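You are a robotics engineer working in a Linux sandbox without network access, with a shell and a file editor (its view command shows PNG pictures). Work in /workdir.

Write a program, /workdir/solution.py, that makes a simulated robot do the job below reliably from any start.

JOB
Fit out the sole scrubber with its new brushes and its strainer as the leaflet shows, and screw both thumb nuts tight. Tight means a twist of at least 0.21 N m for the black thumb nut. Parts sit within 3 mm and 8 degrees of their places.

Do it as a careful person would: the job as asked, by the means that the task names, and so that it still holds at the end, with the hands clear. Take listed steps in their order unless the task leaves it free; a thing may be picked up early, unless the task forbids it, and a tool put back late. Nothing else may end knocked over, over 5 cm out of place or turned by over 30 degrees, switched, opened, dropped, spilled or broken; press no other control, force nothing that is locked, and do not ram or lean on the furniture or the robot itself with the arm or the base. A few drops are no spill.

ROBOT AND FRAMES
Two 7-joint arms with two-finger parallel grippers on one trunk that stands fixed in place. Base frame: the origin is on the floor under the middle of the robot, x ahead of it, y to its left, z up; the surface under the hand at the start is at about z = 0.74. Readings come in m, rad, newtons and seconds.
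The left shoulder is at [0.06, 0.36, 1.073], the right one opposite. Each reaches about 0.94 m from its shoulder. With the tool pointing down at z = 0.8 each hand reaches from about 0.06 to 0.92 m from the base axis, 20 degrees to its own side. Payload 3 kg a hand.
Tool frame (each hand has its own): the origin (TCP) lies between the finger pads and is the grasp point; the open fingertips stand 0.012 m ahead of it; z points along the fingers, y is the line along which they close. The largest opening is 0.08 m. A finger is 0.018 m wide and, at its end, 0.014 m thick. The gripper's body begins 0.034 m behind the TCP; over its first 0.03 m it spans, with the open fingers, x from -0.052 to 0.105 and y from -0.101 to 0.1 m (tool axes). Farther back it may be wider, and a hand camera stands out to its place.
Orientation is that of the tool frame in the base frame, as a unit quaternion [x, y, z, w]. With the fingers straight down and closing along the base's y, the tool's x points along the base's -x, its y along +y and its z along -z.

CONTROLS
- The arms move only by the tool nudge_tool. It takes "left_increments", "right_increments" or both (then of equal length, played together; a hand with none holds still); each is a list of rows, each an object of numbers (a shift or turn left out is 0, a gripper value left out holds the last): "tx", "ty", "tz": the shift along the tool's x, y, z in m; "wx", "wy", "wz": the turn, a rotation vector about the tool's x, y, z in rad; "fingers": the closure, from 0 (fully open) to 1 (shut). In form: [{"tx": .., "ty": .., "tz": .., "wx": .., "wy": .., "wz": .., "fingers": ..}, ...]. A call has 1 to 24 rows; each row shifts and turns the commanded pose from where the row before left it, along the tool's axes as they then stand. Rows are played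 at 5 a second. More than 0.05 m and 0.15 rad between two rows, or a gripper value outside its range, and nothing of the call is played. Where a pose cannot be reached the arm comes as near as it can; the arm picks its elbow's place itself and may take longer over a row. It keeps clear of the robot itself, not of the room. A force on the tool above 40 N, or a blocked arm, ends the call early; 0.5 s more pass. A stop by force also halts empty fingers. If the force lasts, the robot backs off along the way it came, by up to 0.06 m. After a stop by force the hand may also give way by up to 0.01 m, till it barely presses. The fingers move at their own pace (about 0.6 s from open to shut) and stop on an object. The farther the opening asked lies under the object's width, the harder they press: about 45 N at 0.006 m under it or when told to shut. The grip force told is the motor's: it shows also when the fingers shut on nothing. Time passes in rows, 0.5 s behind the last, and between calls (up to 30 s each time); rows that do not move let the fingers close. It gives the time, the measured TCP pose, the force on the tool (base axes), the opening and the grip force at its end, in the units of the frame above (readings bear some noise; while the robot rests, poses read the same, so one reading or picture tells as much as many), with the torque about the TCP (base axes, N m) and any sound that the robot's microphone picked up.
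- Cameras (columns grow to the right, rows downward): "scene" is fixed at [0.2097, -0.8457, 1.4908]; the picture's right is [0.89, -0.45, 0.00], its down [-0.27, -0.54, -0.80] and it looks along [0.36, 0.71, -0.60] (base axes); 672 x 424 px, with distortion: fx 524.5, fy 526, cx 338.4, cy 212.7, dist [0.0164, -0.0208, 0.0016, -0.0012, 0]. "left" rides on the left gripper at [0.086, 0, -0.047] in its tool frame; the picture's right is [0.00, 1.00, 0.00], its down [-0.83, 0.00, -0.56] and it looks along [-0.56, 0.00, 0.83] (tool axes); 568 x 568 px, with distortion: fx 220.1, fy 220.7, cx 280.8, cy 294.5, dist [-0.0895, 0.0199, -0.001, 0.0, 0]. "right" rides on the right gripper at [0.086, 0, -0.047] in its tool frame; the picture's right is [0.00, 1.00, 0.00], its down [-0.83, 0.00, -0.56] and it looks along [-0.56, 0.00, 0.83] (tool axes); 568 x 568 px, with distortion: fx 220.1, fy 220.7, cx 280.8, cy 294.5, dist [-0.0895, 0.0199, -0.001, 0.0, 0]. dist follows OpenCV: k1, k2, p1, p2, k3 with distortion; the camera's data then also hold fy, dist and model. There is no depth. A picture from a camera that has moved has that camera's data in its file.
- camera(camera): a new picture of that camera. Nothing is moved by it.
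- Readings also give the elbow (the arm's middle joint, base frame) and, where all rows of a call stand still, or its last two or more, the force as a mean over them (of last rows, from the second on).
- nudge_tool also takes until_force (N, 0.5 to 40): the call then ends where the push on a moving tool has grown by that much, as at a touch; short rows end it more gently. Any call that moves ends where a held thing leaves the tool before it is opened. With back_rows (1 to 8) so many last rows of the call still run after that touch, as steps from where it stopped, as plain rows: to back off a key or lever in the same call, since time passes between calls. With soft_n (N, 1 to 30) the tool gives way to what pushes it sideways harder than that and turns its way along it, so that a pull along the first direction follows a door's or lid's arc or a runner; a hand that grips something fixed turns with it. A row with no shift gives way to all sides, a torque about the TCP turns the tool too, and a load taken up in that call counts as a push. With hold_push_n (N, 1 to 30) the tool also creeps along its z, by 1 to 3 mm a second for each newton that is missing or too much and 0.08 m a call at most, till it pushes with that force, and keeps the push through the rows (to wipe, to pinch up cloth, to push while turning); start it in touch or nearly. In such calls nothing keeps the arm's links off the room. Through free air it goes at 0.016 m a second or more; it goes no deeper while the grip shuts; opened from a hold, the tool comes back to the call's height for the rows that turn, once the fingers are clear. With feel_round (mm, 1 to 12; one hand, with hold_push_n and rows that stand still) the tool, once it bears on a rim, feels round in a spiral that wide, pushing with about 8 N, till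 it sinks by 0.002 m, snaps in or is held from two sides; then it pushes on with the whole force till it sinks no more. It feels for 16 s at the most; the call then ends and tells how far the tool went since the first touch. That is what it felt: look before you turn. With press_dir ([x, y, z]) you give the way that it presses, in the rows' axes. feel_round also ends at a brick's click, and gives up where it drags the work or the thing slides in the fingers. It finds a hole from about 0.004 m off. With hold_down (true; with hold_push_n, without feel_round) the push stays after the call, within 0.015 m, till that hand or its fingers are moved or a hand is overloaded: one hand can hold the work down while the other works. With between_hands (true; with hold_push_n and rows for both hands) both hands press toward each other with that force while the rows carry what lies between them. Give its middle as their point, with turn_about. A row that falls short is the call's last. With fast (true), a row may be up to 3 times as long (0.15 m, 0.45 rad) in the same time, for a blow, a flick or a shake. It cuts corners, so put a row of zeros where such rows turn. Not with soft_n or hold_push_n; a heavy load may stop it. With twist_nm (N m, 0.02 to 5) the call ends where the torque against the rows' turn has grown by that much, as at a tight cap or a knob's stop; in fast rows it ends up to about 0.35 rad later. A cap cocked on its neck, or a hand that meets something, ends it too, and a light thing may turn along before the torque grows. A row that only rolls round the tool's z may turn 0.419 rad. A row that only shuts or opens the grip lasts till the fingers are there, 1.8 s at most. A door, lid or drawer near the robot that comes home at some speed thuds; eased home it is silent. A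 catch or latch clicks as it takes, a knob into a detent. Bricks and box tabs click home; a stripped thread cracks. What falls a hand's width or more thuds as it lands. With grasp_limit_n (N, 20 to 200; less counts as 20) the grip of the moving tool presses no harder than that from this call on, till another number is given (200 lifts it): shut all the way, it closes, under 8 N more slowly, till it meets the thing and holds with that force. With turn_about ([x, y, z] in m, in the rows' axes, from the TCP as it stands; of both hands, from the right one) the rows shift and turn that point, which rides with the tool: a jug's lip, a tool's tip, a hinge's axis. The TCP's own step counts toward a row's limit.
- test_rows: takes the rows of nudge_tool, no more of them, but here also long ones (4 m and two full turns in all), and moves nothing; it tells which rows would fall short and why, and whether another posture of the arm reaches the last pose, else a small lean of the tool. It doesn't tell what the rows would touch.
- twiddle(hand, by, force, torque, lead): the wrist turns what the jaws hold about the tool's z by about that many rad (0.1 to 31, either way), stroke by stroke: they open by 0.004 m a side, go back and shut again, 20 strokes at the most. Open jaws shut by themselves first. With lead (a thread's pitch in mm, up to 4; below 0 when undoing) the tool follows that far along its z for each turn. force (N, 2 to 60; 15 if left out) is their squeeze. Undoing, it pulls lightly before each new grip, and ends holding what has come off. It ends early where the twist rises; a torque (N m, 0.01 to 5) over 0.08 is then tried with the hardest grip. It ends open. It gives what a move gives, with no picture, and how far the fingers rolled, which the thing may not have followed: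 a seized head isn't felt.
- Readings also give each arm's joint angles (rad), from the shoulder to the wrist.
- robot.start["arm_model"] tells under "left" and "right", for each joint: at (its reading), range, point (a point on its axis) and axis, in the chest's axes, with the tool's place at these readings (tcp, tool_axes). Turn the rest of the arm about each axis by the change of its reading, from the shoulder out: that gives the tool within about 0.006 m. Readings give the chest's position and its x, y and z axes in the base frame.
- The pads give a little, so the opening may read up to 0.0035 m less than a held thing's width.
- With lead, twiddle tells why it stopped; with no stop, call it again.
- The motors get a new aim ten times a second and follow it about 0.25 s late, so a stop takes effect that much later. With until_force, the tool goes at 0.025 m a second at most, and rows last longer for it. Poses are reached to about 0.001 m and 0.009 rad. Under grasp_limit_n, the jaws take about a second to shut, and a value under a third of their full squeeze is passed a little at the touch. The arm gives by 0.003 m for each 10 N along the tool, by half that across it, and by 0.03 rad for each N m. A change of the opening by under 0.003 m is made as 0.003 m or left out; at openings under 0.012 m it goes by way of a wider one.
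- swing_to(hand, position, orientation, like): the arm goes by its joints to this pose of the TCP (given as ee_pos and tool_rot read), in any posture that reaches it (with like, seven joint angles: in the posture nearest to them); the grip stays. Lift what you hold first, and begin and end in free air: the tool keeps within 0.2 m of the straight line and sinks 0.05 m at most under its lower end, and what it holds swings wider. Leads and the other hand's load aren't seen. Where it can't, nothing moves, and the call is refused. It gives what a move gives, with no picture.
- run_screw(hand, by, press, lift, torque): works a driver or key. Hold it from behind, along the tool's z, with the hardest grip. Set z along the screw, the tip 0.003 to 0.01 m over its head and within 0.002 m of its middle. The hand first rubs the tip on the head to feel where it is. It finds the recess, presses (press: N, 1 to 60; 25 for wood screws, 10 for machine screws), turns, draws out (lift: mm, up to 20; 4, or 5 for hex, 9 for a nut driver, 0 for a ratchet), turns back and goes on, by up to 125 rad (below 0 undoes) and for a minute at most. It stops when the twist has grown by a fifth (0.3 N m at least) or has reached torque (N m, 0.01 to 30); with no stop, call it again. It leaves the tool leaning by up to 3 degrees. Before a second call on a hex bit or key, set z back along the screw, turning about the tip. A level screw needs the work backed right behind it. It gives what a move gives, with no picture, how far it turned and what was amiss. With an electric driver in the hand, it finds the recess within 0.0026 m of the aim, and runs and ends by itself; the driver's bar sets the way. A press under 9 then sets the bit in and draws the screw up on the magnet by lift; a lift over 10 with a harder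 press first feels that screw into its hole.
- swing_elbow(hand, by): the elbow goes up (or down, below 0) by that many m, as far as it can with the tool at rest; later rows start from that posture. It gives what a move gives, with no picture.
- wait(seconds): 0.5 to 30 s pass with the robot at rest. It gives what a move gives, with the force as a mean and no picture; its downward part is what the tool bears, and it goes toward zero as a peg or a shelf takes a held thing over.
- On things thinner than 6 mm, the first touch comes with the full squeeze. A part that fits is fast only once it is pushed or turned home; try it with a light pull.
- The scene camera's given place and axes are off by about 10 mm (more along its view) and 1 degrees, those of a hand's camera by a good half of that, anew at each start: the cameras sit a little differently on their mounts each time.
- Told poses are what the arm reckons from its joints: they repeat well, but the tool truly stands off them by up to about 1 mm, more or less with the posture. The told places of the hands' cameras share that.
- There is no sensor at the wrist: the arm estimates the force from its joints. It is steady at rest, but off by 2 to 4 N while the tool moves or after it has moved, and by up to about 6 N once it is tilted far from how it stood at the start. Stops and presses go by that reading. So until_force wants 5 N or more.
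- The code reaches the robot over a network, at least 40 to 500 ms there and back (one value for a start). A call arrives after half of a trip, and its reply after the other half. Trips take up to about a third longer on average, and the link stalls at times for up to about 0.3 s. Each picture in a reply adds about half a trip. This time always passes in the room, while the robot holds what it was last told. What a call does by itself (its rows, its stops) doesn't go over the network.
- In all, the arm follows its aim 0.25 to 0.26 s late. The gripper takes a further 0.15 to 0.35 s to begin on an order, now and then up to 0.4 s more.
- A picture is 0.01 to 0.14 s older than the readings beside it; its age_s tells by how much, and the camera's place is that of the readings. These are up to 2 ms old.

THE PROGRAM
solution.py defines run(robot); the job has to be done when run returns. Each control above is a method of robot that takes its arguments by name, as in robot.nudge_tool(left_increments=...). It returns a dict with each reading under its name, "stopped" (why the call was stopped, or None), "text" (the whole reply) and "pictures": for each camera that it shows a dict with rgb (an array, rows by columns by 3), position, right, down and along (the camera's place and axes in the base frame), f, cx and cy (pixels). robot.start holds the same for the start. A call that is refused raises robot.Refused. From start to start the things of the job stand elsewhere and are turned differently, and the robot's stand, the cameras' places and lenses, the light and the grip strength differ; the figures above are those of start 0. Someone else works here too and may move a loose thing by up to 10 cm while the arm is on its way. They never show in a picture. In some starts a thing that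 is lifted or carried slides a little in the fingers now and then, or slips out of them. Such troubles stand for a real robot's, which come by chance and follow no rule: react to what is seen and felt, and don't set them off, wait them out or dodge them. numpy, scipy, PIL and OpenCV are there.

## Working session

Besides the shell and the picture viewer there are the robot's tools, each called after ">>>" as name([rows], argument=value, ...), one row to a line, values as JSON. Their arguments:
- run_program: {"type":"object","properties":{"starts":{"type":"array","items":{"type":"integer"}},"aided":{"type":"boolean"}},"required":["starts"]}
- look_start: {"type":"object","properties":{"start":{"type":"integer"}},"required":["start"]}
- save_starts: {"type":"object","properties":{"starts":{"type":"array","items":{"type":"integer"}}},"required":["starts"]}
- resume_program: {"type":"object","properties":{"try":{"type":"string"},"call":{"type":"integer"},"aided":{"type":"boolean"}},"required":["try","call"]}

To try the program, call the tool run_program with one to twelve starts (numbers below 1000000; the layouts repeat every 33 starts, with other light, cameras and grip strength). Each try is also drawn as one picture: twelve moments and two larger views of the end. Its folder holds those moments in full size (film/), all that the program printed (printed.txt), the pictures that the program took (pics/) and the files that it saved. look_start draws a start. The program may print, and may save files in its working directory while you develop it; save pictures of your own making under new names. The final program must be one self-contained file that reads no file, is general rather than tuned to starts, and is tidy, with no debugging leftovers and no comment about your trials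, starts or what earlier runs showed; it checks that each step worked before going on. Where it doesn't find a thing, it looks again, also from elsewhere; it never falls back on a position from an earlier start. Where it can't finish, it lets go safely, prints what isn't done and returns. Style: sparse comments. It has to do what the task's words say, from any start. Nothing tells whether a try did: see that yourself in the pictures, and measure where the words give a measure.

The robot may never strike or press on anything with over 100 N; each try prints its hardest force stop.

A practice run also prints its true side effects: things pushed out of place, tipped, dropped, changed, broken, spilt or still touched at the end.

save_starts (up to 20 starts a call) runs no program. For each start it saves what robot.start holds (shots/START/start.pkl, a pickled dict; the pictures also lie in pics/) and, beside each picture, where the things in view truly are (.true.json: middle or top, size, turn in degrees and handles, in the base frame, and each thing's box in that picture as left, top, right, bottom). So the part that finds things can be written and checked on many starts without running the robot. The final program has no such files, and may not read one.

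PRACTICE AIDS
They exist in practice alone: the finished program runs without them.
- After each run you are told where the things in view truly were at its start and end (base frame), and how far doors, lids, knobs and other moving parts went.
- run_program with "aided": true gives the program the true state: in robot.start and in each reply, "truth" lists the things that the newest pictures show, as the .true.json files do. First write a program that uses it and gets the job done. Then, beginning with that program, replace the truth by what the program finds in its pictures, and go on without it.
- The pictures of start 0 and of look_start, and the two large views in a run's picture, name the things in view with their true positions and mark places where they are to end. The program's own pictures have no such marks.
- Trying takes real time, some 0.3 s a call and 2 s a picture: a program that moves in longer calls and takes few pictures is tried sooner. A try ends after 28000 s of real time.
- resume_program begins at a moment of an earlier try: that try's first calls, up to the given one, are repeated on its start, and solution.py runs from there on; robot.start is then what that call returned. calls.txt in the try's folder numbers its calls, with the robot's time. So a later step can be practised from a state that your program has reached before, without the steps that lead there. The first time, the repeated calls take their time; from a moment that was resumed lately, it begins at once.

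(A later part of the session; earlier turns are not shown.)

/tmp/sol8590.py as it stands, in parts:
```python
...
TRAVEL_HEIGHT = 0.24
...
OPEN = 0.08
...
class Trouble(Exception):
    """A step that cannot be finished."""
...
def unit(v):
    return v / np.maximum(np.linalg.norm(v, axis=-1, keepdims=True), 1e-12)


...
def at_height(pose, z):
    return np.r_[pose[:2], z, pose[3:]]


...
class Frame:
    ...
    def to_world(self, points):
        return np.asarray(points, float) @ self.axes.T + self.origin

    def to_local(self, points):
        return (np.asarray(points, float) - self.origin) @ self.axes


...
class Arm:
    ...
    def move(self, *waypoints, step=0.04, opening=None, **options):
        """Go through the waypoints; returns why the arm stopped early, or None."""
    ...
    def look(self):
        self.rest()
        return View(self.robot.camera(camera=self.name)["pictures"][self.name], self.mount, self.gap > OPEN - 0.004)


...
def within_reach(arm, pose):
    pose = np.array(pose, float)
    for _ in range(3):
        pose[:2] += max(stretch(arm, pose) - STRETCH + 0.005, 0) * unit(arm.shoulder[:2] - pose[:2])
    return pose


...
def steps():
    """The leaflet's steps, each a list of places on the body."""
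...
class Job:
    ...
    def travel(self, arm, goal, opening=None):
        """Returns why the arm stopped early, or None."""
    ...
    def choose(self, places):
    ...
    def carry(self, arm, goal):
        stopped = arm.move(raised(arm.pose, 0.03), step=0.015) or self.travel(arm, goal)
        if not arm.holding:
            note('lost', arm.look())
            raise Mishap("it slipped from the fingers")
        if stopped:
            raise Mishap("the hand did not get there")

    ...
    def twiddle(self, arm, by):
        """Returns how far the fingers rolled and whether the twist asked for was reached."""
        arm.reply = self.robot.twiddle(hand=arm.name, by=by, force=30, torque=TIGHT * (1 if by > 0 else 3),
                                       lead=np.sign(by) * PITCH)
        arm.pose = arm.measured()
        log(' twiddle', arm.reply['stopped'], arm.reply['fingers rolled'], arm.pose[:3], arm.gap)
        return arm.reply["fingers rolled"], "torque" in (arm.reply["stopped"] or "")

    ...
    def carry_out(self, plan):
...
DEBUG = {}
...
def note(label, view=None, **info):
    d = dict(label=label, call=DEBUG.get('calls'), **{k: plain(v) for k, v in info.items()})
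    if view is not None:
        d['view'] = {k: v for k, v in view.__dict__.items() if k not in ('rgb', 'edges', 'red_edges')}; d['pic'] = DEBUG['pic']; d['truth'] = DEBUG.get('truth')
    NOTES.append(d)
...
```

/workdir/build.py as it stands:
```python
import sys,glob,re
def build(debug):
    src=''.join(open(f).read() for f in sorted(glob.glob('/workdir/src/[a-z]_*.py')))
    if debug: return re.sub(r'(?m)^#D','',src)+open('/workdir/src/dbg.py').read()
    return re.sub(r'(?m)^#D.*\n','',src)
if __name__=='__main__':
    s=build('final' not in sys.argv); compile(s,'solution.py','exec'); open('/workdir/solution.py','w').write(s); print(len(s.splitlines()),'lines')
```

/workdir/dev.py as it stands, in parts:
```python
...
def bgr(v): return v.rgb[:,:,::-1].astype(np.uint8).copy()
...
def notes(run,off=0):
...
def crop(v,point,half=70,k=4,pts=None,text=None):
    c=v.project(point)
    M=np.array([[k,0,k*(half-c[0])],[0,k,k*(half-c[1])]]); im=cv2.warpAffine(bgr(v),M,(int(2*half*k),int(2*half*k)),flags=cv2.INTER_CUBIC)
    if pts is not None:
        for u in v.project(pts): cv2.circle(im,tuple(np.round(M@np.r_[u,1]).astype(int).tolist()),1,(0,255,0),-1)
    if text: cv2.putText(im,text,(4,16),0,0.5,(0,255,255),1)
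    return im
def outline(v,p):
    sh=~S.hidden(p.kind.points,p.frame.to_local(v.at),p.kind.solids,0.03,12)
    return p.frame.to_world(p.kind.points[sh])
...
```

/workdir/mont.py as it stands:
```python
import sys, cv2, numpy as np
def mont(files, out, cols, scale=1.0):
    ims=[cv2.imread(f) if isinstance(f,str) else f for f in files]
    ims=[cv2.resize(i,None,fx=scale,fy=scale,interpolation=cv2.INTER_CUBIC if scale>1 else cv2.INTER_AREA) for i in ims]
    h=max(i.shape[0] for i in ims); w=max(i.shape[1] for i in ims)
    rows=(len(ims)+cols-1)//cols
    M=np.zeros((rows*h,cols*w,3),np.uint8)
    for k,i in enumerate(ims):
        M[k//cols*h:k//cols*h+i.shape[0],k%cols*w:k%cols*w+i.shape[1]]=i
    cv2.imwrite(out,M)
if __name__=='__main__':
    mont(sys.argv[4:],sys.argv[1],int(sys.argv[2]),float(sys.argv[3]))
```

View /workdir/v/a.png

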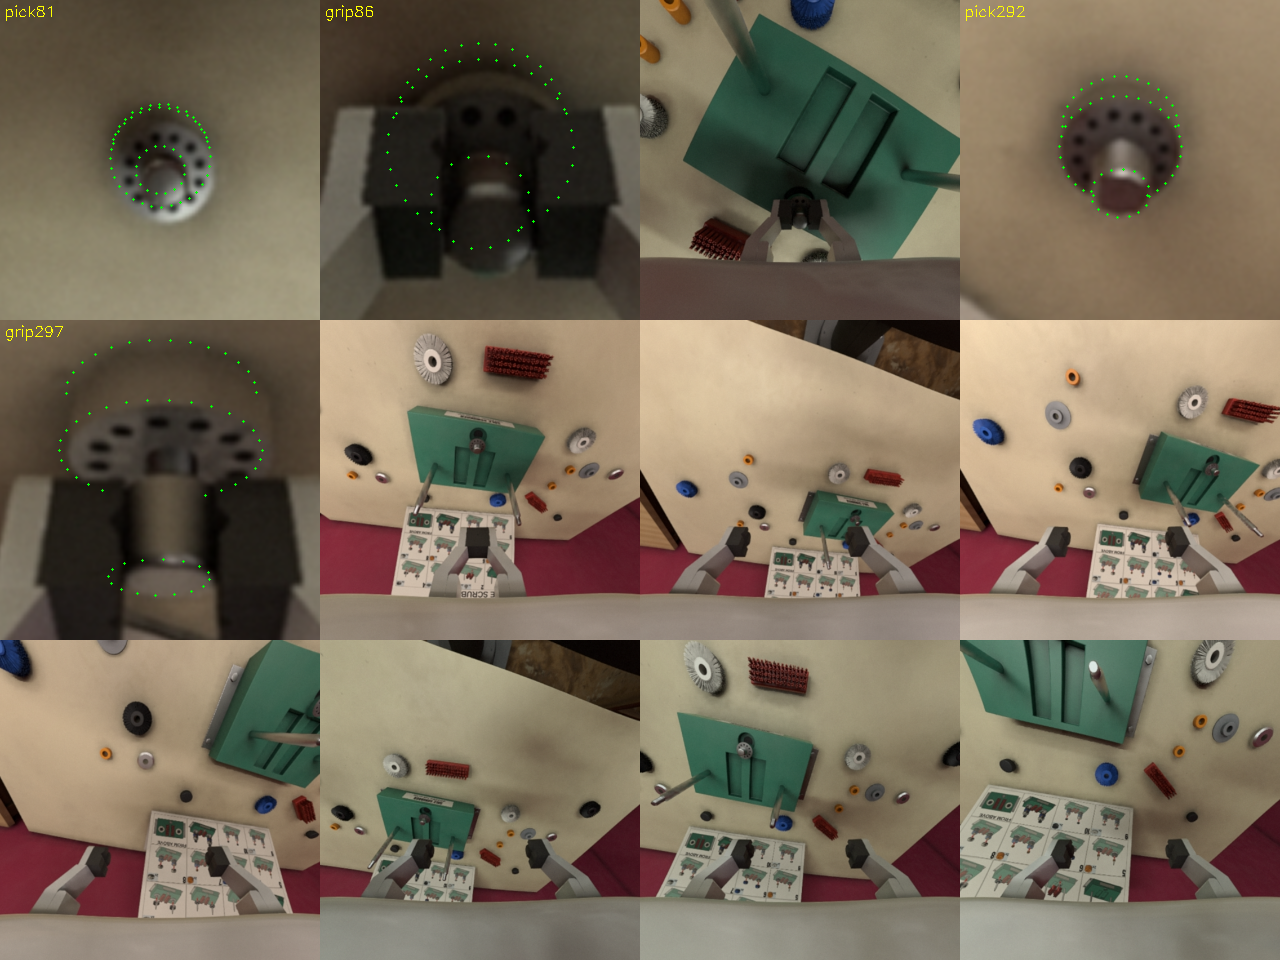

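```bash
cd /workdir && sed -n '/^492 thumb/,$p' runs/031_start143/log.txt | cut -c1-260 | head -48; cat > t33.py <<'EOF'
from dev import *
N_=notes('031_start143')
ims=[]
for n in N_:
    if n['call']<492: continue
    if n['label'] in('pick','grip'):
        p=n.part; ims.append(crop(n.v,p.middle,50+30*(n['label']=='grip'),3.2*50/(50+30*(n['label']=='grip')),outline(n.v,p),n['label']+str(n['call'])))
    if n['label'] in('lost','in','laid','done'): ims.append(cv2.resize(bgr(n.v),(320,320)))
sv=[n for n in N_ if n['label']=='sv'][12:24]
for k in(0,1,6,7): ims.append(cv2.resize(bgr(sv[k].v),(320,320)))
mont(ims,'v/a.png',4)
EOF
python t33.py
```

```text
492 thumb nut left 0.0 [0.704, 0.334, 0.757, 0.0, 0.0, 0.0] [0.635, 0.034, 0.924, -0.175, 0.0, 0.0] Place
495  look 0.54 [0.7, 0.3] q [-0.4, 0.6, 0.5, 1.8, -0.4, 0.8, 0.3] w 22
500  gap 0.9 [-0.3, 0.3, 0.069] 20.8
504  body [-0.0, 0.3] 0.0003 q [-0.1, 0.5, 0.7, 1.7, -0.4, 1.0, 0.6] w 19
509  in [0.0, 0.0] [-0.8, -0.3, 13.9] 10 [-0.9, -1.1, -0.2]
517  in [-1.2, 0.0] [-1.2, 0.4, 13.8] 10 [0.3, -0.9, -0.4]
521  in [1.2, 0.0] [1.8, 0.3, 14.0] 10 [0.5, -1.0, -2.3]
527  in [0.0, -1.2] [0.0, -0.7, 13.8] 10 [-1.3, -1.2, -0.1]
533  in [0.0, 1.2] [0.3, 1.4, 13.8] 10 [-0.3, 0.1, 0.2]
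537  in [-1.2, -1.2] [-1.9, -1.1, 13.5] 10 [-0.1, -1.9, -0.9]
542  in [-1.2, 1.2] [-1.8, 1.0, 13.7] 10 [-0.2, 0.0, 0.3]
546  in [1.2, -1.2] [1.9, -1.6, 13.5] 10 [-0.6, -1.2, -0.2]
551  in [1.2, 1.2] [1.4, 1.8, 13.6] 10 [0.0, -1.0, 0.0]
555  in [-2.4, 0.0] [-2.9, -0.4, 13.5] 10 [-0.6, 0.2, -0.3]
559  in [2.4, 0.0] [2.6, -0.5, 13.5] 10 [-0.7, -0.6, -0.8]
564  in [-2.4, -1.2] [-2.7, -1.0, 13.3] 10 [0.2, -0.7, 0.0]
568  in [-2.4, 1.2] [-2.5, 1.2, 13.3] 10 [-0.7, -2.0, -0.3]
576  in [2.4, -1.2] [2.0, -1.8, 12.9] 10 [-0.4, -1.3, -0.4]
580  in [2.4, 1.2] [2.8, 1.6, 13.2] 10 [-1.2, 0.1, -1.1]
584  in [0.0, -2.4] [-0.5, -2.8, 13.2] 10 [-0.2, -1.4, -0.4]
588  in [0.0, 2.4] [0.5, 2.5, 13.2] 10 [-0.7, -1.5, 0.0]
596  in [-1.2, -2.4] [-2.0, -2.5, 13.1] 10 [0.0, -0.7, -2.6]
600  in [-1.2, 2.4] [-0.2, 2.5, 13.0] 10 [-0.7, -2.3, 0.6]
604  in [1.2, -2.4] [1.0, -2.3, 6.6] 10 [-0.7, 0.0, -0.1]
605  twiddle None 19.897 [0.635, 0.033, 0.925] 0.0484
606  twiddle None 15.708 [0.635, 0.033, 0.922] 0.0484
607  twiddle the twist at the wrist rose to the torque asked for 4.363 [0.635, 0.032, 0.922] 0.0484
608  twiddle None 5.969 [0.636, 0.038, 0.924] 0.0484
609  twiddle the arm has no room for the strokes 0.035 [0.636, 0.039, 0.924] 0.0304
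610  twiddle the arm has no room for the strokes 0.035 [0.636, 0.039, 0.924] 0.0302
611  twiddle the arm has no room for the strokes 0.035 [0.636, 0.039, 0.924] 0.0302
612  twiddle the arm has no room for the strokes 0.035 [0.636, 0.039, 0.924] 0.03
613   SHORT [0.6, 0.0, 0.9, -4.8, 0.0, -0.0] [0.704, 0.334, 0.797, 0.0, 0.0, 0.0] ['left hand out of reach, approached as far as the arm can: row 1 (row 1: joint 7 at its end (1 is at the shoulder); short by 0.009 m and 0.0 rad)']
613   unwind [-0.506, 1.574, 1.693, 1.674, -1.557, 1.677, -3.667]
615   STOP stopped (left hand): the force on the tool passed its limit at 51 N (the readings are from after the stop); the commanded pose is now the measured one
616   STOP stopped in row 2 (left hand): the force on the tool passed its limit at 50 N (the readings are from after the stop); the commanded pose is now the measured one
616   TRAVEL stopped in row 2 (left hand): the force on the tool passed its limit at 50 N (the readings are from after the stop); the commanded pose is now the measured one [0.6, 0.0, 0.9, -4.8, 0.0, -0.0] [0.704, 0.334, 0.797, 0.0, 0.0, 0.0]
616  MISHAP it does not run down its thread
616   unwind [-0.459, 1.496, 1.637, 1.656, -1.504, 1.587, -3.604]
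661  inspect thumb nut [628.9, -269.4] 2 0:0.49 89:0.28 180:0.28 true []
661 survey 1 of 2
661 thumb nut right 0.3 [0.629, -0.27, 0.757, 0.873, 0.0, 0.0] [0.635, -0.131, 0.924, 0.175, 0.0, 0.0] Place
665  look 0.51 [0.5, 1.0] q [-0.0, 0.4, 0.2, 2.1, -0.1, 0.6, -0.6] w 8
670  gap 0.7 [0.1, -0.4, -0.531] 21.0
674  body [0.4, -0.0] 0.0007 q [0.2, 0.3, 0.2, 1.9, -0.1, 0.9, 0.3] w 5
679  in [0.0, 0.0] [0.5, 0.5, 7.4] 10 [-2.0, -0.9, 1.0]
682  twiddle None 17.279 [0.635, -0.131, 0.924] 0.0482
683  twiddle None 15.708 [0.634, -0.13, 0.919] 0.0482
```

View /workdir/v/a.png

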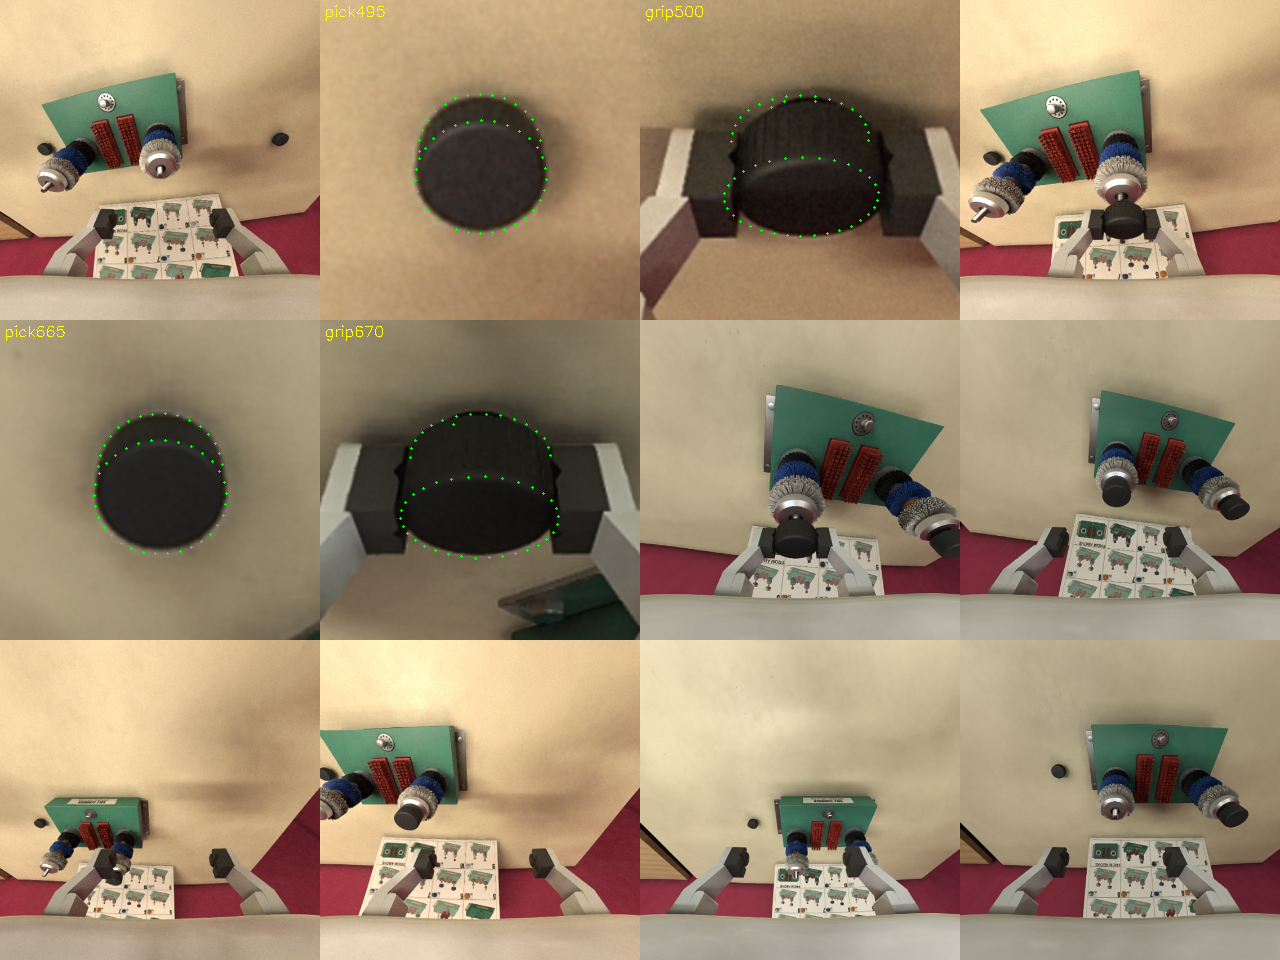

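```bash
cd /workdir && sed -n '600,618p' runs/031_start143/calls.txt; for r in runs/02[89]_* runs/03[01]_*; do echo -n "${r##*start}:$(grep ' gap ' $r/log.txt | awk '{print $NF}' | sort -n | awk '{a[NR]=$1}END{print a[int(NR/2)+1]}') "; done; echo; cat > solution.py <<'EOF'
import numpy as np
def show(tag, r):
    print(tag, r['stopped'], r.get('fingers rolled'), np.round(r['left_ee_pos'],4), 'T', r['left_wrist_torque'], 'F', r['left_contact_force'], 'gap', r['left_finger_gap'], r['left_grasp_force'], 'q7', r['left_joint angles'][6], 't', r['time_s'])
def run(robot):
    show('start', robot.start)
    for k in range(3):
        r = robot.twiddle(hand='left', by=20, force=30, torque=0.3, lead=1.25); show('tw', r)
    print(r['text'])
    for k in range(2):
        r = robot.twiddle(hand='left', by=0.5, force=30, torque=0.3, lead=1.25); show('tw small', r)
    print(r['text'])
    r = robot.wait(seconds=0.5); show('open', r)
    r = robot.nudge_tool(left_increments=[{'fingers': 1}]); show('shut', r)
    r = robot.wait(seconds=0.5); show('shut', r)
    for k in range(10):
        r = robot.nudge_tool(left_increments=[{'wz': 0.02}, {}, {}]); show('step', r)
    r = robot.nudge_tool(left_increments=[{'fingers': 0.4}]); show('open', r)
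EOF
```

```text
600 1054.2 s wait
601 1055.3 s nudge_tool
602 1056.4 s nudge_tool
603 1058.5 s nudge_tool
604 1059.8 s wait
605 1126.0 s twiddle
606 1189.2 s twiddle
607 1224.9 s twiddle
608 1295.2 s twiddle
609 1329.2 s twiddle
610 1370.1 s twiddle
611 1400.0 s twiddle
612 1438.1 s twiddle
613 1439.2 s nudge_tool
614 1440.3 s nudge_tool
615 1442.0 s swing_to
616 1443.3 s nudge_tool
617 1449.0 s nudge_tool
618 1452.6 s swing_to
100:36.9 101:38.1 105:35.0 108:34.9 109:34.7 117:36.0 118:25.0 119:33.0 120:32.0 123:40.1 130:31.9 131:36.1 102:27.9 103: 104:38.9 106:45.0 107:21.1 110:28.9 111:30.9 112:31.2 113:34.9 114:23.0 115:34.9 99:32.9 103:36.9 116:40.0 121:33.0 122:41.0 124:25.9 125:43.9 126:28.1 127:27.1 128:30.0 129:33.9 132:40.9 133:40.1 134:43.0 135:38.8 136:26.5 137:41.2 138:26.2 139:39.1 140:33.9 141:39.0 142:42.9 143:21.0 
```

>>> resume_program(try="031_start143", call=604)

```text
start 143: the program ran to its end; ended at 1298 s after 19 calls; force stops 0; side effects: none; picture: runs/032_start143/film.png
truly, at the start (base frame, m): splash disc middle [0.565, 0.183, 0.747], turned -176.0 degrees; black brush ring middle [0.56, 0.289, 0.75], turned -148.0 degrees; orange spacer middle [0.804, 0.238, 0.747], turned -63.0 degrees; blue brush ring middle [0.48, 0.126, 0.75], turned -172.0 degrees; orange spacer middle [0.795, 0.181, 0.747], turned -179.0 degrees; white brush ring middle [0.373, 0.245, 0.75], turned 77.0 degrees; clamp flange middle [0.4, 0.114, 0.746], turned 2.0 degrees; red strip brush middle [0.683, 0.23, 0.757], turned 172.0 degrees; splash disc middle [0.428, -0.065, 0.747], turned -42.0 degrees; black brush ring middle [0.788, -0.197, 0.75], turned -62.0 degrees; orange spacer middle [0.689, -0.229, 0.747], turned -80.0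 degrees; blue brush ring middle [0.596, -0.44, 0.75], turned -163.0 degrees; orange spacer middle [0.403, -0.428, 0.747], turned -113.0 degrees; white brush ring middle [0.713, -0.317, 0.75], turned 156.0 degrees; clamp flange middle [0.483, -0.237, 0.746], turned -72.0 degrees; red strip brush middle [0.836, -0.311, 0.757], turned -27.0 degrees
truly, at the end (base frame, m): splash disc middle [0.635, -0.132, 0.797], turned 164.0 degrees; black brush ring middle [0.635, 0.033, 0.814], turned -158.0 degrees; orange spacer middle [0.635, 0.033, 0.831], turned -91.0 degrees; blue brush ring middle [0.635, 0.033, 0.848], turned -172.0 degrees; orange spacer middle [0.635, -0.132, 0.831], turned 172.0 degrees; white brush ring middle [0.636, -0.132, 0.881], turned 67.0 degrees; clamp flange middle [0.635, 0.033, 0.898], turned 2.0 degrees; red strip brush middle [0.635, -0.024, 0.796], turned 90.0 degrees; splash disc middle [0.635, 0.032, 0.797], turned -42.0 degrees; black brush ring middle [0.635, -0.132, 0.814], turned -52.0 degrees; orange spacer middle [0.635, -0.132, 0.864], turned -150.0 degrees; blue brush ring middle [0.635, -0.132, 0.848], turned -154.0 degrees; white brush ring middle [0.635, 0.032, 0.882], turned 166.0 degrees; clamp flange middle [0.635, -0.132, 0.897], turned -62.0 degrees; red strip brush middle [0.634, -0.074, 0.796], turned -90.0 degrees; drain strainer middle [0.556, -0.05, 0.794], turned -30.0 degrees
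476 0.1 q7 -1.072 t 1276.8
time_s: 1276.8
left_ee_pos: [0.6351, 0.0321, 0.921]
left_tool_rot: [0.761, 0.648, -0.005, 0.009]
left_contact_force: [-1.3, -1.2, -0.2]
left_mean force: [-1.28, -1.07, -0.21]
left_wrist_torque: [0.28, -0.09, -0.15]
left_finger_gap: 0.0476
left_grasp_force: 0.1
left_joint angles: [0.168, 0.536, 0.393, 1.765, -0.236, 0.874, -1.072]
left_elbow: [0.2779, 0.2909, 1.3061]
right_ee_pos: [0.4812, -0.6203, 1.0399]
right_tool_rot: [-0.002, 1.0, 0.001, 0.002]
right_contact_force: [-1.3, 0.2, -0.2]
right_mean force: [-1.28, 0.28, -0.19]
right_wrist_torque: [-0.15, -0.04, -0.1]
right_finger_gap: 0.0796
right_grasp_force: 0.1
right_joint angles: [-0.112, -0.134, -0.433, 2.295, -0.065, 0.967, -0.51]
right_elbow: [0.088, -0.3981, 1.396]
chest position: [0.0001, -0.0, 1.073]
chest axes: [[1.0, 0.0, 0.0], [0.0, 1.0, 0.0], [0.0, 0.0, 1.0]]
fingers rolled: 0.506
strokes: 1
open None None [0.6351 0.0321 0.921 ] T [0.28, -0.09, -0.15] F [-1.3, -1.2, -0.2] gap 0.0476 0.1 q7 -1.072 t 1278.2
shut None None [0.6351 0.0321 0.921 ] T [0.28, -0.18, -0.14] F [-0.9, -1.5, -0.2] gap 0.0304 21.3 q7 -1.075 t 1279.8
shut None None [0.6351 0.0321 0.921 ] T [0.27, 0.09, -0.18] F [-0.5, -1.1, -0.2] gap 0.0304 21.2 q7 -1.077 t 1281.2
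step None None [0.635 0.032 0.921] T [0.34, -0.21, -0.09] F [-0.2, -2.0, -0.1] gap 0.0304 21.4 q7 -1.091 t 1282.7
step None None [0.6352 0.0319 0.9212] T [0.33, -0.09, -0.04] F [0.0, -2.4, -0.9] gap 0.0302 20.9 q7 -1.11 t 1284.2
step None None [0.6352 0.0319 0.9212] T [0.26, -0.18, -0.05] F [-0.4, -1.3, -1.2] gap 0.0302 21.2 q7 -1.122 t 1285.7
step None None [0.6352 0.032  0.9212] T [0.4, 0.27, 0.16] F [-0.4, -0.5, -1.0] gap 0.0302 21.2 q7 -1.136 t 1287.2
step None None [0.6352 0.0321 0.9211] T [0.3, -0.03, 0.31] F [-2.1, 0.1, 0.4] gap 0.0302 20.9 q7 -1.154 t 1288.7
step None None [0.6352 0.0322 0.9211] T [0.43, 0.13, 0.18] F [-1.7, 0.9, 0.0] gap 0.0304 20.9 q7 -1.173 t 1290.1
step None None [0.6352 0.0321 0.9211] T [0.33, 0.23, 0.35] F [-2.2, 0.1, -0.5] gap 0.0304 20.9 q7 -1.19 t 1291.6
step None None [0.6352 0.0322 0.9211] T [0.37, 0.29, 0.16] F [-0.3, 0.3, -0.6] gap 0.0308 21.0 q7 -1.206 t 1293.1
step None None [0.6353 0.0324 0.9211] T [0.17, -0.09, 0.08] F [-1.1, -0.3, -1.2] gap 0.0308 20.9 q7 -1.225 t 1294.6
step None None [0.635  0.0327 0.9211] T [0.16, 0.01, 0.12] F [0.1, -1.0, -1.6] gap 0.0308 21.5 q7 -1.244 t 1296.1
open None None [0.635  0.0326 0.9211] T [0.17, 0.09, -0.08] F [-0.4, -0.6, -1.8] gap 0.0478 0.0 q7 -1.253 t 1297.6
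```

```bash
cd /workdir && grep -E "^(start|tw|fingers|strokes|stop)" runs/032_start143/printed.txt | cut -c1-220; grep -vE "^(left_|right_|chest|time|step|shut|open|tw|start|fingers|strokes)" runs/032_start143/printed.txt | cut -c1-400; grep -h twiddle runs/029_start107/log.txt runs/029_start114/log.txt runs/031_start143/log.txt runs/028_start118/log.txt | cut -c1-120
```

```text
start None None [0.6357 0.0324 0.9279] T [0.12, 0.06, -0.13] F [-0.7, 0.0, -0.1] gap 0.0316 21.1 q7 0.567 t 1059.8
tw None 19.897 [0.635  0.0329 0.9238] T [0.32, 0.22, -0.22] F [0.1, -2.4, -0.8] gap 0.0484 0.0 q7 -3.473 t 1126.0
tw None 15.708 [0.635  0.0329 0.92  ] T [0.46, -0.06, -0.18] F [0.6, -1.8, -1.0] gap 0.0484 0.0 q7 -3.513 t 1188.6
tw the twist at the wrist rose to the torque asked for 10.297 [0.6351 0.0325 0.9209] T [0.31, 0.08, -0.37] F [-0.3, -0.9, 0.4] gap 0.0484 0.1 q7 -0.592 t 1258.0
fingers rolled: 10.297
strokes: 8
stopped: the twist at the wrist rose to the torque asked for
tw small the twist at the wrist rose to the torque asked for 0.017 [0.6352 0.0322 0.921 ] T [0.18, -0.13, -0.17] F [-1.2, -1.2, -0.5] gap 0.0466 0.2 q7 -0.609 t 1270.4
tw small None 0.506 [0.6351 0.0321 0.921 ] T [0.28, -0.09, -0.15] F [-1.3, -1.2, -0.2] gap 0.0476 0.1 q7 -1.072 t 1276.8
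fingers rolled: 0.506
strokes: 1
stopped: the twist at the wrist rose to the torque asked for
607  twiddle None 19.897 [0.635, 0.032, 0.924] 0.0484
608  twiddle None 15.708 [0.634, 0.033, 0.922] 0.048
609  twiddle the twist at the wrist rose to the torque asked for 4.294 [0.635, 0.032, 0.923] 0.0487
610  twiddle the twist at the wrist rose to the torque asked for 0.017 [0.635, 0.032, 0.923] 0.0471
636  twiddle None 17.802 [0.635, -0.132, 0.924] 0.0471
637  twiddle None 15.708 [0.635, -0.132, 0.921] 0.0471
638  twiddle the twist at the wrist rose to the torque asked for 5.445 [0.635, -0.132, 0.92] 0.0465
639  twiddle the twist at the wrist rose to the torque asked for 0.297 [0.635, -0.131, 0.92] 0.048
588  twiddle None 17.628 [0.635, -0.032, 0.926] 0.0484
589  twiddle None 15.708 [0.635, -0.032, 0.924] 0.0484
590  twiddle the twist at the wrist rose to the torque asked for 9.495 [0.636, -0.032, 0.924] 0.0488
591  twiddle the twist at the wrist rose to the torque asked for 1.117 [0.634, -0.032, 0.924] 0.0472
616  twiddle None 19.722 [0.635, 0.132, 0.926] 0.0484
617  twiddle None 15.708 [0.635, 0.133, 0.924] 0.0482
618  twiddle the twist at the wrist rose to the torque asked for 4.8 [0.635, 0.132, 0.923] 0.0482
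619  twiddle the twist at the wrist rose to the torque asked for 0.0 [0.635, 0.133, 0.923] 0.0472
605  twiddle None 19.897 [0.635, 0.033, 0.925] 0.0484
606  twiddle None 15.708 [0.635, 0.033, 0.922] 0.0484
607  twiddle the twist at the wrist rose to the torque asked for 4.363 [0.635, 0.032, 0.922] 0.0484
608  twiddle None 5.969 [0.636, 0.038, 0.924] 0.0484
609  twiddle the arm has no room for the strokes 0.035 [0.636, 0.039, 0.924] 0.0304
610  twiddle the arm has no room for the strokes 0.035 [0.636, 0.039, 0.924] 0.0302
611  twiddle the arm has no room for the strokes 0.035 [0.636, 0.039, 0.924] 0.0302
612  twiddle the arm has no room for the strokes 0.035 [0.636, 0.039, 0.924] 0.03
682  twiddle None 17.279 [0.635, -0.131, 0.924] 0.0482
683  twiddle None 15.708 [0.634, -0.13, 0.919] 0.0482
684  twiddle the twist at the wrist rose to the torque asked for 6.929 [0.634, -0.131, 0.919] 0.0484
685  twiddle the twist at the wrist rose to the torque asked for 1.117 [0.634, -0.131, 0.919] 0.0472
741  twiddle None 19.897 [0.635, 0.132, 0.924] 0.0478
742  twiddle None 15.533 [0.634, 0.132, 0.922] 0.0481
743  twiddle the twist at the wrist rose to the torque asked for 4.346 [0.635, 0.132, 0.92] 0.0473
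744  twiddle the twist at the wrist rose to the torque asked for 0.0 [0.635, 0.132, 0.92] 0.0473
770  twiddle None 17.104 [0.635, -0.033, 0.926] 0.0471
771  twiddle None 15.708 [0.635, -0.032, 0.923] 0.0471
772  twiddle the twist at the wrist rose to the torque asked for 6.877 [0.635, -0.032, 0.923] 0.0468
773  twiddle the twist at the wrist rose to the torque asked for 0.0 [0.635, -0.033, 0.923] 0.0476
```

```bash
cd /workdir && cat mkexp.py mkres.py; cat > e3.py <<'EOF'

_put = Job.put
def put(self, plan, held):
    rng = DEBUG.setdefault('rng', np.random.default_rng(int(self.robot.start['left_ee_pos'][0] * 1e4)))
    first = DEBUG.setdefault('first', int(rng.choice([0, 0, 1, 3, 5, 7])))
    if len(self.fitted) < first: return _put(self, plan, held)
    arm = plan.arm
    over = within_reach(arm, at_height(plan.put, arm.table + TRAVEL_HEIGHT))
    before = over.copy(); before[:2] += unit(plan.pick[:2] - over[:2]) * rng.uniform(0.05, 0.22)
    self.carry(arm, before)
    arm.move(over, opening=OPEN)
    self.travel(arm, np.r_[arm.body.to_world([0.03, 0, 0.2]), 0, 0.2, 0], OPEN)
    view = arm.look(); note('drop', view, place=plan.place, body=arm.body)
    seen = DEBUG.setdefault('seen', [])
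    for t in DEBUG['truth'] or []:
        c = np.array(t['centre'])
        if c[2] > 0.785 and not any(n == t['name'] and np.linalg.norm(c - p) < 0.004 for n, p in seen):
            seen.append((t['name'], c))
            if t['name'].split()[-1] == plan.place.kind.name.split()[-1]: print(plan.place.kind.name, (arm.body.to_local(c) * 1000).round(), t.get('tilt'))
    DEBUG['n'] = DEBUG.get('n', 0) + 1
    if DEBUG['n'] >= 8: raise Trouble('enough')
Job.put = put
def fit(self, places):
    for _ in places:
        try:
            self.carry_out(self.choose([place for place in places if place not in self.fitted]))
        except Mishap as m:
            print('mishap', m)
Job.fit = fit
Job.open_places = property(lambda self: [] if DEBUG.get('n', 0) >= 8 else [place for places in steps() for place in places if place not in self.fitted])
EOF
python mkexp.py e3.py
```

```text
import sys
from build import build
s=build(True)+open(sys.argv[1]).read(); compile(s,'x','exec'); open('/workdir/solution.py','w').write(s)
# experiment that goes on with the job from a moment of an earlier try:  mkres.py RUN NFITTED_EXPR BODY
from dev import *
from build import build
run=sys.argv[1]; s=int(run.split('start')[1]); n=[n for n in notes(run) if n['label']=='survey'][0]; J=job_of(n,s)
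L=lambda x:np.asarray(x,float).tolist()
code='''
def run(robot):
    robot = Spy(robot); job = Job(robot)
    for arm, body, mount, home, q in zip(job.arms, %r, %r, %r, %r):
        arm.body, arm.mount, arm.home, arm.home_joints = Frame(*body), np.array(mount), np.array(home), np.array(q)
    job.leaflet = Leaflet(Frame(*%r)); P = job.open_places; job.fitted = %s
    try:
%s
    except Exception:
        import traceback; print(traceback.format_exc()[-600:])
    for arm in job.arms: job.park(arm)
    robot.finish()
'''%([L([*a.body.origin,a.body.yaw]) for a in J.arms],[L(a.mount) for a in J.arms],[L(a.home) for a in J.arms],[L(a.home_joints) for a in J.arms],L([*J.leaflet.frame.origin,J.leaflet.frame.yaw]),sys.argv[2],'\n'.join('        '+l for l in sys.argv[3].split('\\n')))
s=build(True)+code; compile(s,'x','exec'); open('solution.py','w').write(s)
```

>>> run_program(starts=[1,2,3,5,6,7], aided=true)

```text
start 1: the program ran to its end; ended at 606 s after 290 calls; force stops 0; side effects: scrubber medium0 on the floor; picture: runs/033_start1/film.png
truly, at the start (base frame, m): splash disc middle [0.684, 0.032, 0.747], turned 176.0 degrees; black brush ring middle [0.473, 0.153, 0.75], turned 92.0 degrees; orange spacer middle [0.785, -0.076, 0.747], turned 8.0 degrees; blue brush ring middle [0.512, 0.029, 0.75], turned -40.0 degrees; orange spacer middle [0.631, 0.284, 0.747], turned -126.0 degrees; white brush ring middle [0.658, 0.133, 0.75], turned 54.0 degrees; clamp flange middle [0.773, 0.328, 0.746], turned 12.0 degrees; red strip brush middle [0.792, 0.03, 0.757], turned -165.0 degrees; splash disc middle [0.467, -0.078, 0.747], turned 175.0 degrees; black brush ring middle [0.44, -0.474, 0.75], turned 145.0 degrees; orange spacer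 middle [0.743, -0.169, 0.747], turned -65.0 degrees; blue brush ring middle [0.594, -0.399, 0.75], turned 143.0 degrees; orange spacer middle [0.806, -0.184, 0.747], turned -96.0 degrees; white brush ring middle [0.665, -0.538, 0.75], turned -52.0 degrees; clamp flange middle [0.772, -0.464, 0.746], turned 1.0 degrees; red strip brush middle [0.703, -0.377, 0.757], turned 125.0 degrees
truly, at the end (base frame, m): splash disc middle [0.702, 0.063, 0.747], turned -115.0 degrees; black brush ring middle [0.594, 0.065, 0.75], turned -115.0 degrees; orange spacer middle [0.785, -0.076, 0.747], turned 8.0 degrees; orange spacer middle [0.635, 0.055, 0.747], turned -136.0 degrees; white brush ring middle [0.658, 0.133, 0.75], turned 54.0 degrees; clamp flange middle [0.773, 0.328, 0.746], turned 12.0 degrees; red strip brush middle [0.634, -0.124, 0.796], turned -90.0 degrees; splash disc middle [0.487, -0.094, 0.747], turned 165.0 degrees; black brush ring middle [0.637, -0.315, 0.752], turned 37.0 degrees; orange spacer middle [0.743, -0.169, 0.747], turned -65.0 degrees; blue brush ring middle [0.599, -0.367, 0.75], turned 140.0 degrees; orange spacer middle [0.683, -0.219, 0.797], turned -100.0 degrees; white brush ring middle [0.665, -0.538, 0.75], turned -52.0 degrees; clamp flange middle [0.772, -0.464, 0.746], turned 1.0 degrees; red strip brush middle [0.636, -0.175, 0.796], turned 89.0 degrees; drain strainer middle [0.557, -0.15, 0.794], turned 47.0 degrees
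Stopped: enough. Not fitted:

start 2: the program ran to its end; ended at 438 s after 248 calls; force stops 0; side effects: none; picture: runs/033_start2/film.png
truly, at the start (base frame, m): splash disc middle [0.558, 0.09, 0.747], turned 126.0 degrees; black brush ring middle [0.716, 0.31, 0.75], turned -178.0 degrees; orange spacer middle [0.442, 0.092, 0.747], turned -83.0 degrees; blue brush ring middle [0.554, 0.351, 0.75], turned 99.0 degrees; orange spacer middle [0.384, 0.198, 0.747], turned 51.0 degrees; white brush ring middle [0.749, 0.217, 0.75], turned -3.0 degrees; clamp flange middle [0.795, 0.111, 0.746], turned 54.0 degrees; red strip brush middle [0.761, -0.021, 0.757], turned -37.0 degrees; splash disc middle [0.403, -0.162, 0.747], turned 39.0 degrees; black brush ring middle [0.79, -0.409, 0.75], turned -105.0 degrees; orange spacer middle [0.652, -0.365, 0.747], turned 95.0 degrees; blue brush ring middle [0.489, -0.517, 0.75], turned 79.0 degrees; orange spacer middle [0.776, -0.159, 0.747], turned -179.0 degrees; white brush ring middle [0.806, -0.5, 0.75], turned 110.0 degrees; clamp flange middle [0.565, -0.385, 0.746], turned -63.0 degrees; red strip brush middle [0.776, -0.307, 0.757], turned 152.0 degrees
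truly, at the end (base frame, m): splash disc middle [0.573, 0.062, 0.747], turned 117.0 degrees; black brush ring middle [0.66, 0.055, 0.75], turned 171.0 degrees; orange spacer middle [0.544, 0.034, 0.747], turned -98.0 degrees; blue brush ring middle [0.554, 0.351, 0.75], turned 99.0 degrees; orange spacer middle [0.538, -0.065, 0.797], turned 40.0 degrees; white brush ring middle [0.749, 0.217, 0.75], turned -3.0 degrees; clamp flange middle [0.795, 0.111, 0.746], turned 54.0 degrees; red strip brush middle [0.621, 0.209, 0.757], turned -60.0 degrees; splash disc middle [0.6, -0.222, 0.797], turned 28.0 degrees; black brush ring middle [0.678, -0.38, 0.758], turned 76.0 degrees; orange spacer middle [0.649, -0.365, 0.747], turned 89.0 degrees; blue brush ring middle [0.502, -0.467, 0.75], turned 89.0 degrees; orange spacer middle [0.775, -0.157, 0.747], turned -172.0 degrees; white brush ring middle [0.806, -0.5, 0.75], turned 110.0 degrees; clamp flange middle [0.565, -0.385, 0.746], turned -63.0 degrees; red strip brush middle [0.828, -0.196, 0.757], turned -137.0 degrees
splash disc [-15. -71.   7.] 0
spacer [-77.  85.   7.] 0
Stopped: enough. Not fitted:

start 3: the program ran to its end; ended at 697 s after 408 calls; force stops 0; side effects: none; picture: runs/033_start3/film.png
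truly, at the start (base frame, m): splash disc middle [0.518, 0.319, 0.747], turned 60.0 degrees; black brush ring middle [0.847, 0.494, 0.75], turned 100.0 degrees; orange spacer middle [0.68, 0.289, 0.747], turned 70.0 degrees; blue brush ring middle [0.841, 0.401, 0.75], turned -7.0 degrees; orange spacer middle [0.733, 0.404, 0.747], turned 48.0 degrees; white brush ring middle [0.636, 0.394, 0.75], turned -60.0 degrees; clamp flange middle [0.682, 0.509, 0.746], turned -174.0 degrees; red strip brush middle [0.787, 0.176, 0.757], turned -123.0 degrees; splash disc middle [0.757, 0.05, 0.747], turned 56.0 degrees; black brush ring middle [0.464, 0.031, 0.75], turned -131.0 degrees; orange spacer middle [0.646, -0.373, 0.747], turned 94.0 degrees; blue brush ring middle [0.511, -0.279, 0.75], turned 126.0 degrees; orange spacer middle [0.754, -0.033, 0.747], turned -177.0 degrees; white brush ring middle [0.744, -0.288, 0.75], turned -34.0 degrees; clamp flange middle [0.673, -0.163, 0.746], turned -45.0 degrees; red strip brush middle [0.788, -0.2, 0.757], turned -77.0 degrees
truly, at the end (base frame, m): splash disc middle [0.635, 0.182, 0.797], turned 80.0 degrees; black brush ring middle [0.635, 0.018, 0.814], turned 70.0 degrees; orange spacer middle [0.677, 0.297, 0.747], turned 93.0 degrees; blue brush ring middle [1.071, 0.504, 0.768], turned -146.0 degrees; orange spacer middle [0.635, 0.182, 0.831], turned 48.0 degrees; white brush ring middle [0.636, 0.371, 0.75], turned -60.0 degrees; clamp flange middle [0.641, 0.301, 0.746], turned -132.0 degrees; red strip brush middle [0.408, 0.18, 0.757], turned -100.0 degrees; splash disc middle [0.635, 0.018, 0.797], turned 27.0 degrees; black brush ring middle [0.635, 0.182, 0.814], turned -121.0 degrees; orange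 spacer middle [0.582, -0.394, 0.747], turned 95.0 degrees; blue brush ring middle [0.59, -0.09, 0.75], turned 136.0 degrees; orange spacer middle [0.754, -0.033, 0.747], turned -177.0 degrees; white brush ring middle [0.717, -0.102, 0.75], turned -8.0 degrees; clamp flange middle [0.657, -0.085, 0.746], turned -140.0 degrees; red strip brush middle [0.634, 0.074, 0.796], turned -90.0 degrees
mishap the fingers did not close on it
blue ring [ 20. -81.  24.] 0
blue ring [19. 83. 24.] 0
mishap it is no longer where it was
mishap it is no longer where it was
Stopped: enough. Not fitted:

start 5: the program ran to its end; ended at 359 s after 198 calls; force stops 0; side effects: none; picture: runs/033_start5/film.png
truly, at the start (base frame, m): splash disc middle [0.476, 0.232, 0.747], turned 166.0 degrees; black brush ring middle [0.725, 0.225, 0.75], turned 105.0 degrees; orange spacer middle [0.39, 0.34, 0.747], turned 101.0 degrees; blue brush ring middle [0.764, -0.003, 0.75], turned -101.0 degrees; orange spacer middle [0.628, 0.398, 0.747], turned -129.0 degrees; white brush ring middle [0.606, 0.314, 0.75], turned -85.0 degrees; clamp flange middle [0.594, 0.487, 0.746], turned 135.0 degrees; red strip brush middle [0.729, 0.384, 0.757], turned -179.0 degrees; splash disc middle [0.394, -0.033, 0.747], turned 125.0 degrees; black brush ring middle [0.469, 0.114, 0.75], turned -13.0 degrees; orange spacer middle [0.53, -0.15, 0.747], turned -81.0 degrees; blue brush ring middle [0.543, -0.45, 0.75], turned 160.0 degrees; orange spacer middle [0.725, -0.322, 0.747], turned -6.0 degrees; white brush ring middle [0.651, -0.398, 0.75], turned -87.0 degrees; clamp flange middle [0.762, -0.255, 0.746], turned -17.0 degrees; red strip brush middle [0.637, -0.149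, 0.757], turned -114.0 degrees
truly, at the end (base frame, m): splash disc middle [0.624, 0.396, 0.748], turned -2.0 degrees; black brush ring middle [0.751, 0.267, 0.75], turned 138.0 degrees; orange spacer middle [0.39, 0.34, 0.747], turned 101.0 degrees; blue brush ring middle [0.764, -0.003, 0.75], turned -101.0 degrees; orange spacer middle [0.646, 0.408, 0.747], turned -152.0 degrees; white brush ring middle [0.603, 0.318, 0.75], turned -85.0 degrees; clamp flange middle [0.594, 0.487, 0.746], turned 135.0 degrees; red strip brush middle [0.663, 0.315, 0.757], turned 138.0 degrees; splash disc middle [0.449, -0.035, 0.747], turned 125.0 degrees; black brush ring middle [0.608, -0.01, 0.8], turned -24.0 degrees; orange spacer middle [0.493, -0.114, 0.747], turned -147.0 degrees; blue brush ring middle [0.543, -0.45, 0.75], turned 160.0 degrees; orange spacer middle [0.662, -0.116, 0.747], turned 5.0 degrees; white brush ring middle [0.651, -0.398, 0.75], turned -87.0 degrees; clamp flange middle [0.762, -0.255, 0.746], turned -17.0 degrees; red strip brush middle [0.552, -0.165, 0.755], turned 131.0 degrees
black ring [ -6. -60.  10.] 0
mishap it is no longer where it was
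Stopped: enough. Not fitted:

start 6: the program ran to its end; ended at 390 s after 220 calls; force stops 0; side effects: scrubber stiff0 is still touched; picture: runs/033_start6/film.png
truly, at the start (base frame, m): splash disc middle [0.628, 0.088, 0.747], turned 85.0 degrees; black brush ring middle [0.43, 0.05, 0.75], turned 159.0 degrees; orange spacer middle [0.731, 0.112, 0.747], turned 2.0 degrees; blue brush ring middle [0.685, 0.212, 0.75], turned -113.0 degrees; orange spacer middle [0.548, 0.261, 0.747], turned -105.0 degrees; white brush ring middle [0.701, 0.345, 0.75], turned -91.0 degrees; clamp flange middle [0.81, 0.139, 0.746], turned 86.0 degrees; red strip brush middle [0.849, 0.214, 0.757], turned 105.0 degrees; splash disc middle [0.823, -0.158, 0.747], turned 170.0 degrees; black brush ring middle [0.491, -0.238, 0.75], turned 8.0 degrees; orange spacer middle [0.84, -0.299, 0.747], turned 85.0 degrees; blue brush ring middle [0.866, -0.516, 0.75], turned -67.0 degrees; orange spacer middle [0.703, -0.29, 0.747], turned -50.0 degrees; white brush ring middle [0.708, -0.485, 0.75], turned -25.0 degrees; clamp flange middle [0.552, -0.554, 0.746], turned -166.0 degrees; red strip brush middle [0.631, -0.367, 0.757], turned 161.0 degrees
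truly, at the end (base frame, m): 
mishap the fingers did not close on it
Stopped: enough. Not fitted:

start 7: the program ran to its end; ended at 617 s after 384 calls; force stops 0; side effects: none; picture: runs/033_start7/film.png
truly, at the start (base frame, m): splash disc middle [0.462, -0.005, 0.747], turned 106.0 degrees; black brush ring middle [0.482, 0.381, 0.75], turned 100.0 degrees; orange spacer middle [0.787, 0.175, 0.747], turned 117.0 degrees; blue brush ring middle [0.626, 0.37, 0.75], turned -104.0 degrees; orange spacer middle [0.754, 0.314, 0.747], turned 72.0 degrees; white brush ring middle [0.893, 0.23, 0.75], turned -114.0 degrees; clamp flange middle [0.485, 0.259, 0.746], turned 130.0 degrees; red strip brush middle [0.703, 0.15, 0.757], turned 63.0 degrees; splash disc middle [0.765, -0.244, 0.747], turned 107.0 degrees; black brush ring middle [0.5, -0.087, 0.75], turned 83.0 degrees; orange spacer middle [0.532, -0.273, 0.747], turned -33.0 degrees; blue brush ring middle [0.43, -0.207, 0.75], turned 150.0 degrees; orange spacer middle [0.652, -0.226, 0.747], turned 150.0 degrees; white brush ring middle [0.447, -0.318, 0.75], turned -167.0 degrees; clamp flange middle [0.738, -0.382, 0.746], turned 75.0 degrees; red strip brush middle [0.616, -0.364, 0.757], turned 156.0 degrees
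truly, at the end (base frame, m): splash disc middle [0.635, 0.032, 0.797], turned 106.0 degrees; black brush ring middle [0.415, 0.425, 0.75], turned 101.0 degrees; orange spacer middle [0.636, 0.032, 0.811], turned 107.0 degrees; blue brush ring middle [0.633, 0.127, 0.75], turned -114.0 degrees; orange spacer middle [0.635, -0.132, 0.811], turned 62.0 degrees; white brush ring middle [0.746, 0.118, 0.75], turned -84.0 degrees; clamp flange middle [0.569, 0.102, 0.75], turned -87.0 degrees; red strip brush middle [0.636, -0.026, 0.796], turned 90.0 degrees; splash disc middle [0.635, -0.132, 0.797], turned 117.0 degrees; black brush ring middle [0.5, -0.087, 0.75], turned 83.0 degrees; orange spacer middle [0.586, -0.1, 0.801], turned -2.0 degrees; blue brush ring middle [0.473, -0.182, 0.75], turned 151.0 degrees; orange spacer middle [0.652, -0.23, 0.747], turned 81.0 degrees; white brush ring middle [0.601, -0.284, 0.75], turned -155.0 degrees; clamp flange middle [0.698, -0.288, 0.746], turned 85.0 degrees; red strip brush middle [0.636, -0.075, 0.796], turned 90.0 degrees
mishap the fingers did not close on it
mishap it is no longer where it was
spacer [-29. -50.  11.] 90
Stopped: enough. Not fitted:
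```

```bash
cd /workdir && tail -8 runs/033_start6/log.txt | cut -c1-200; cat > t34.py <<'EOF'
from dev import *
ims=[]
for r in('033_start1','033_start2','033_start5','033_start6','033_start7'):
    D=[n for n in notes(r) if n['label']=='drop']
    n=D[-1]; ims.append(cv2.resize(bgr(n.v),(400,400)))
f=sorted(glob.glob('runs/033_start6/film/*'))
print(f)
ims.append(cv2.resize(cv2.imread(f[-1]),(400,400)))
mont(ims,'v/a.png',3)
EOF
python t34.py
```

```text
195  gap -0.5 [1.2, 0.8, 0.65] 27.9
198   SOUND heard: thud
199   SHORT [0.676, -0.085, 0.99, -0.004, 0.196, -0.0] [0.696, -0.099, 0.989, 0.0, 0.2, 0.0] ['left hand out of reach, approached as far as the arm can: row 6 (row 6: the arm is stretched; short by 0.
199   unwind [0.541, 1.108, 0.176, 0.511, -0.044, 1.688, 0.628]
202   TRAVEL the arm fell short [0.677, -0.085, 0.99, 0.002, 0.194, -0.004] [0.696, -0.099, 0.989, 0.0, 0.2, 0.0]
208  look 0.48 [-0.6, 0.1] q [-0.1, 1.0, 0.3, 1.1, -0.3, 1.0, -0.1] w 13
213  gap -0.3 [1.6, 0.6, -0.388] 28.2
216   SOUND heard: thud
['runs/033_start6/film/00_0s.png', 'runs/033_start6/film/01_19s.png', 'runs/033_start6/film/02_48s.png', 'runs/033_start6/film/03_68s.png', 'runs/033_start6/film/04_95s.png', 'runs/033_start6/film/05_116s.png', 'runs/033_start6/film/06_150s.png', 'runs/033_start6/film/07_184s.png', 'runs/033_start6/film/08_232s.png', 'runs/033_start6/film/09_275s.png', 'runs/033_start6/film/10_343s.png', 'runs/033_start6/film/11_390s.png']
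```

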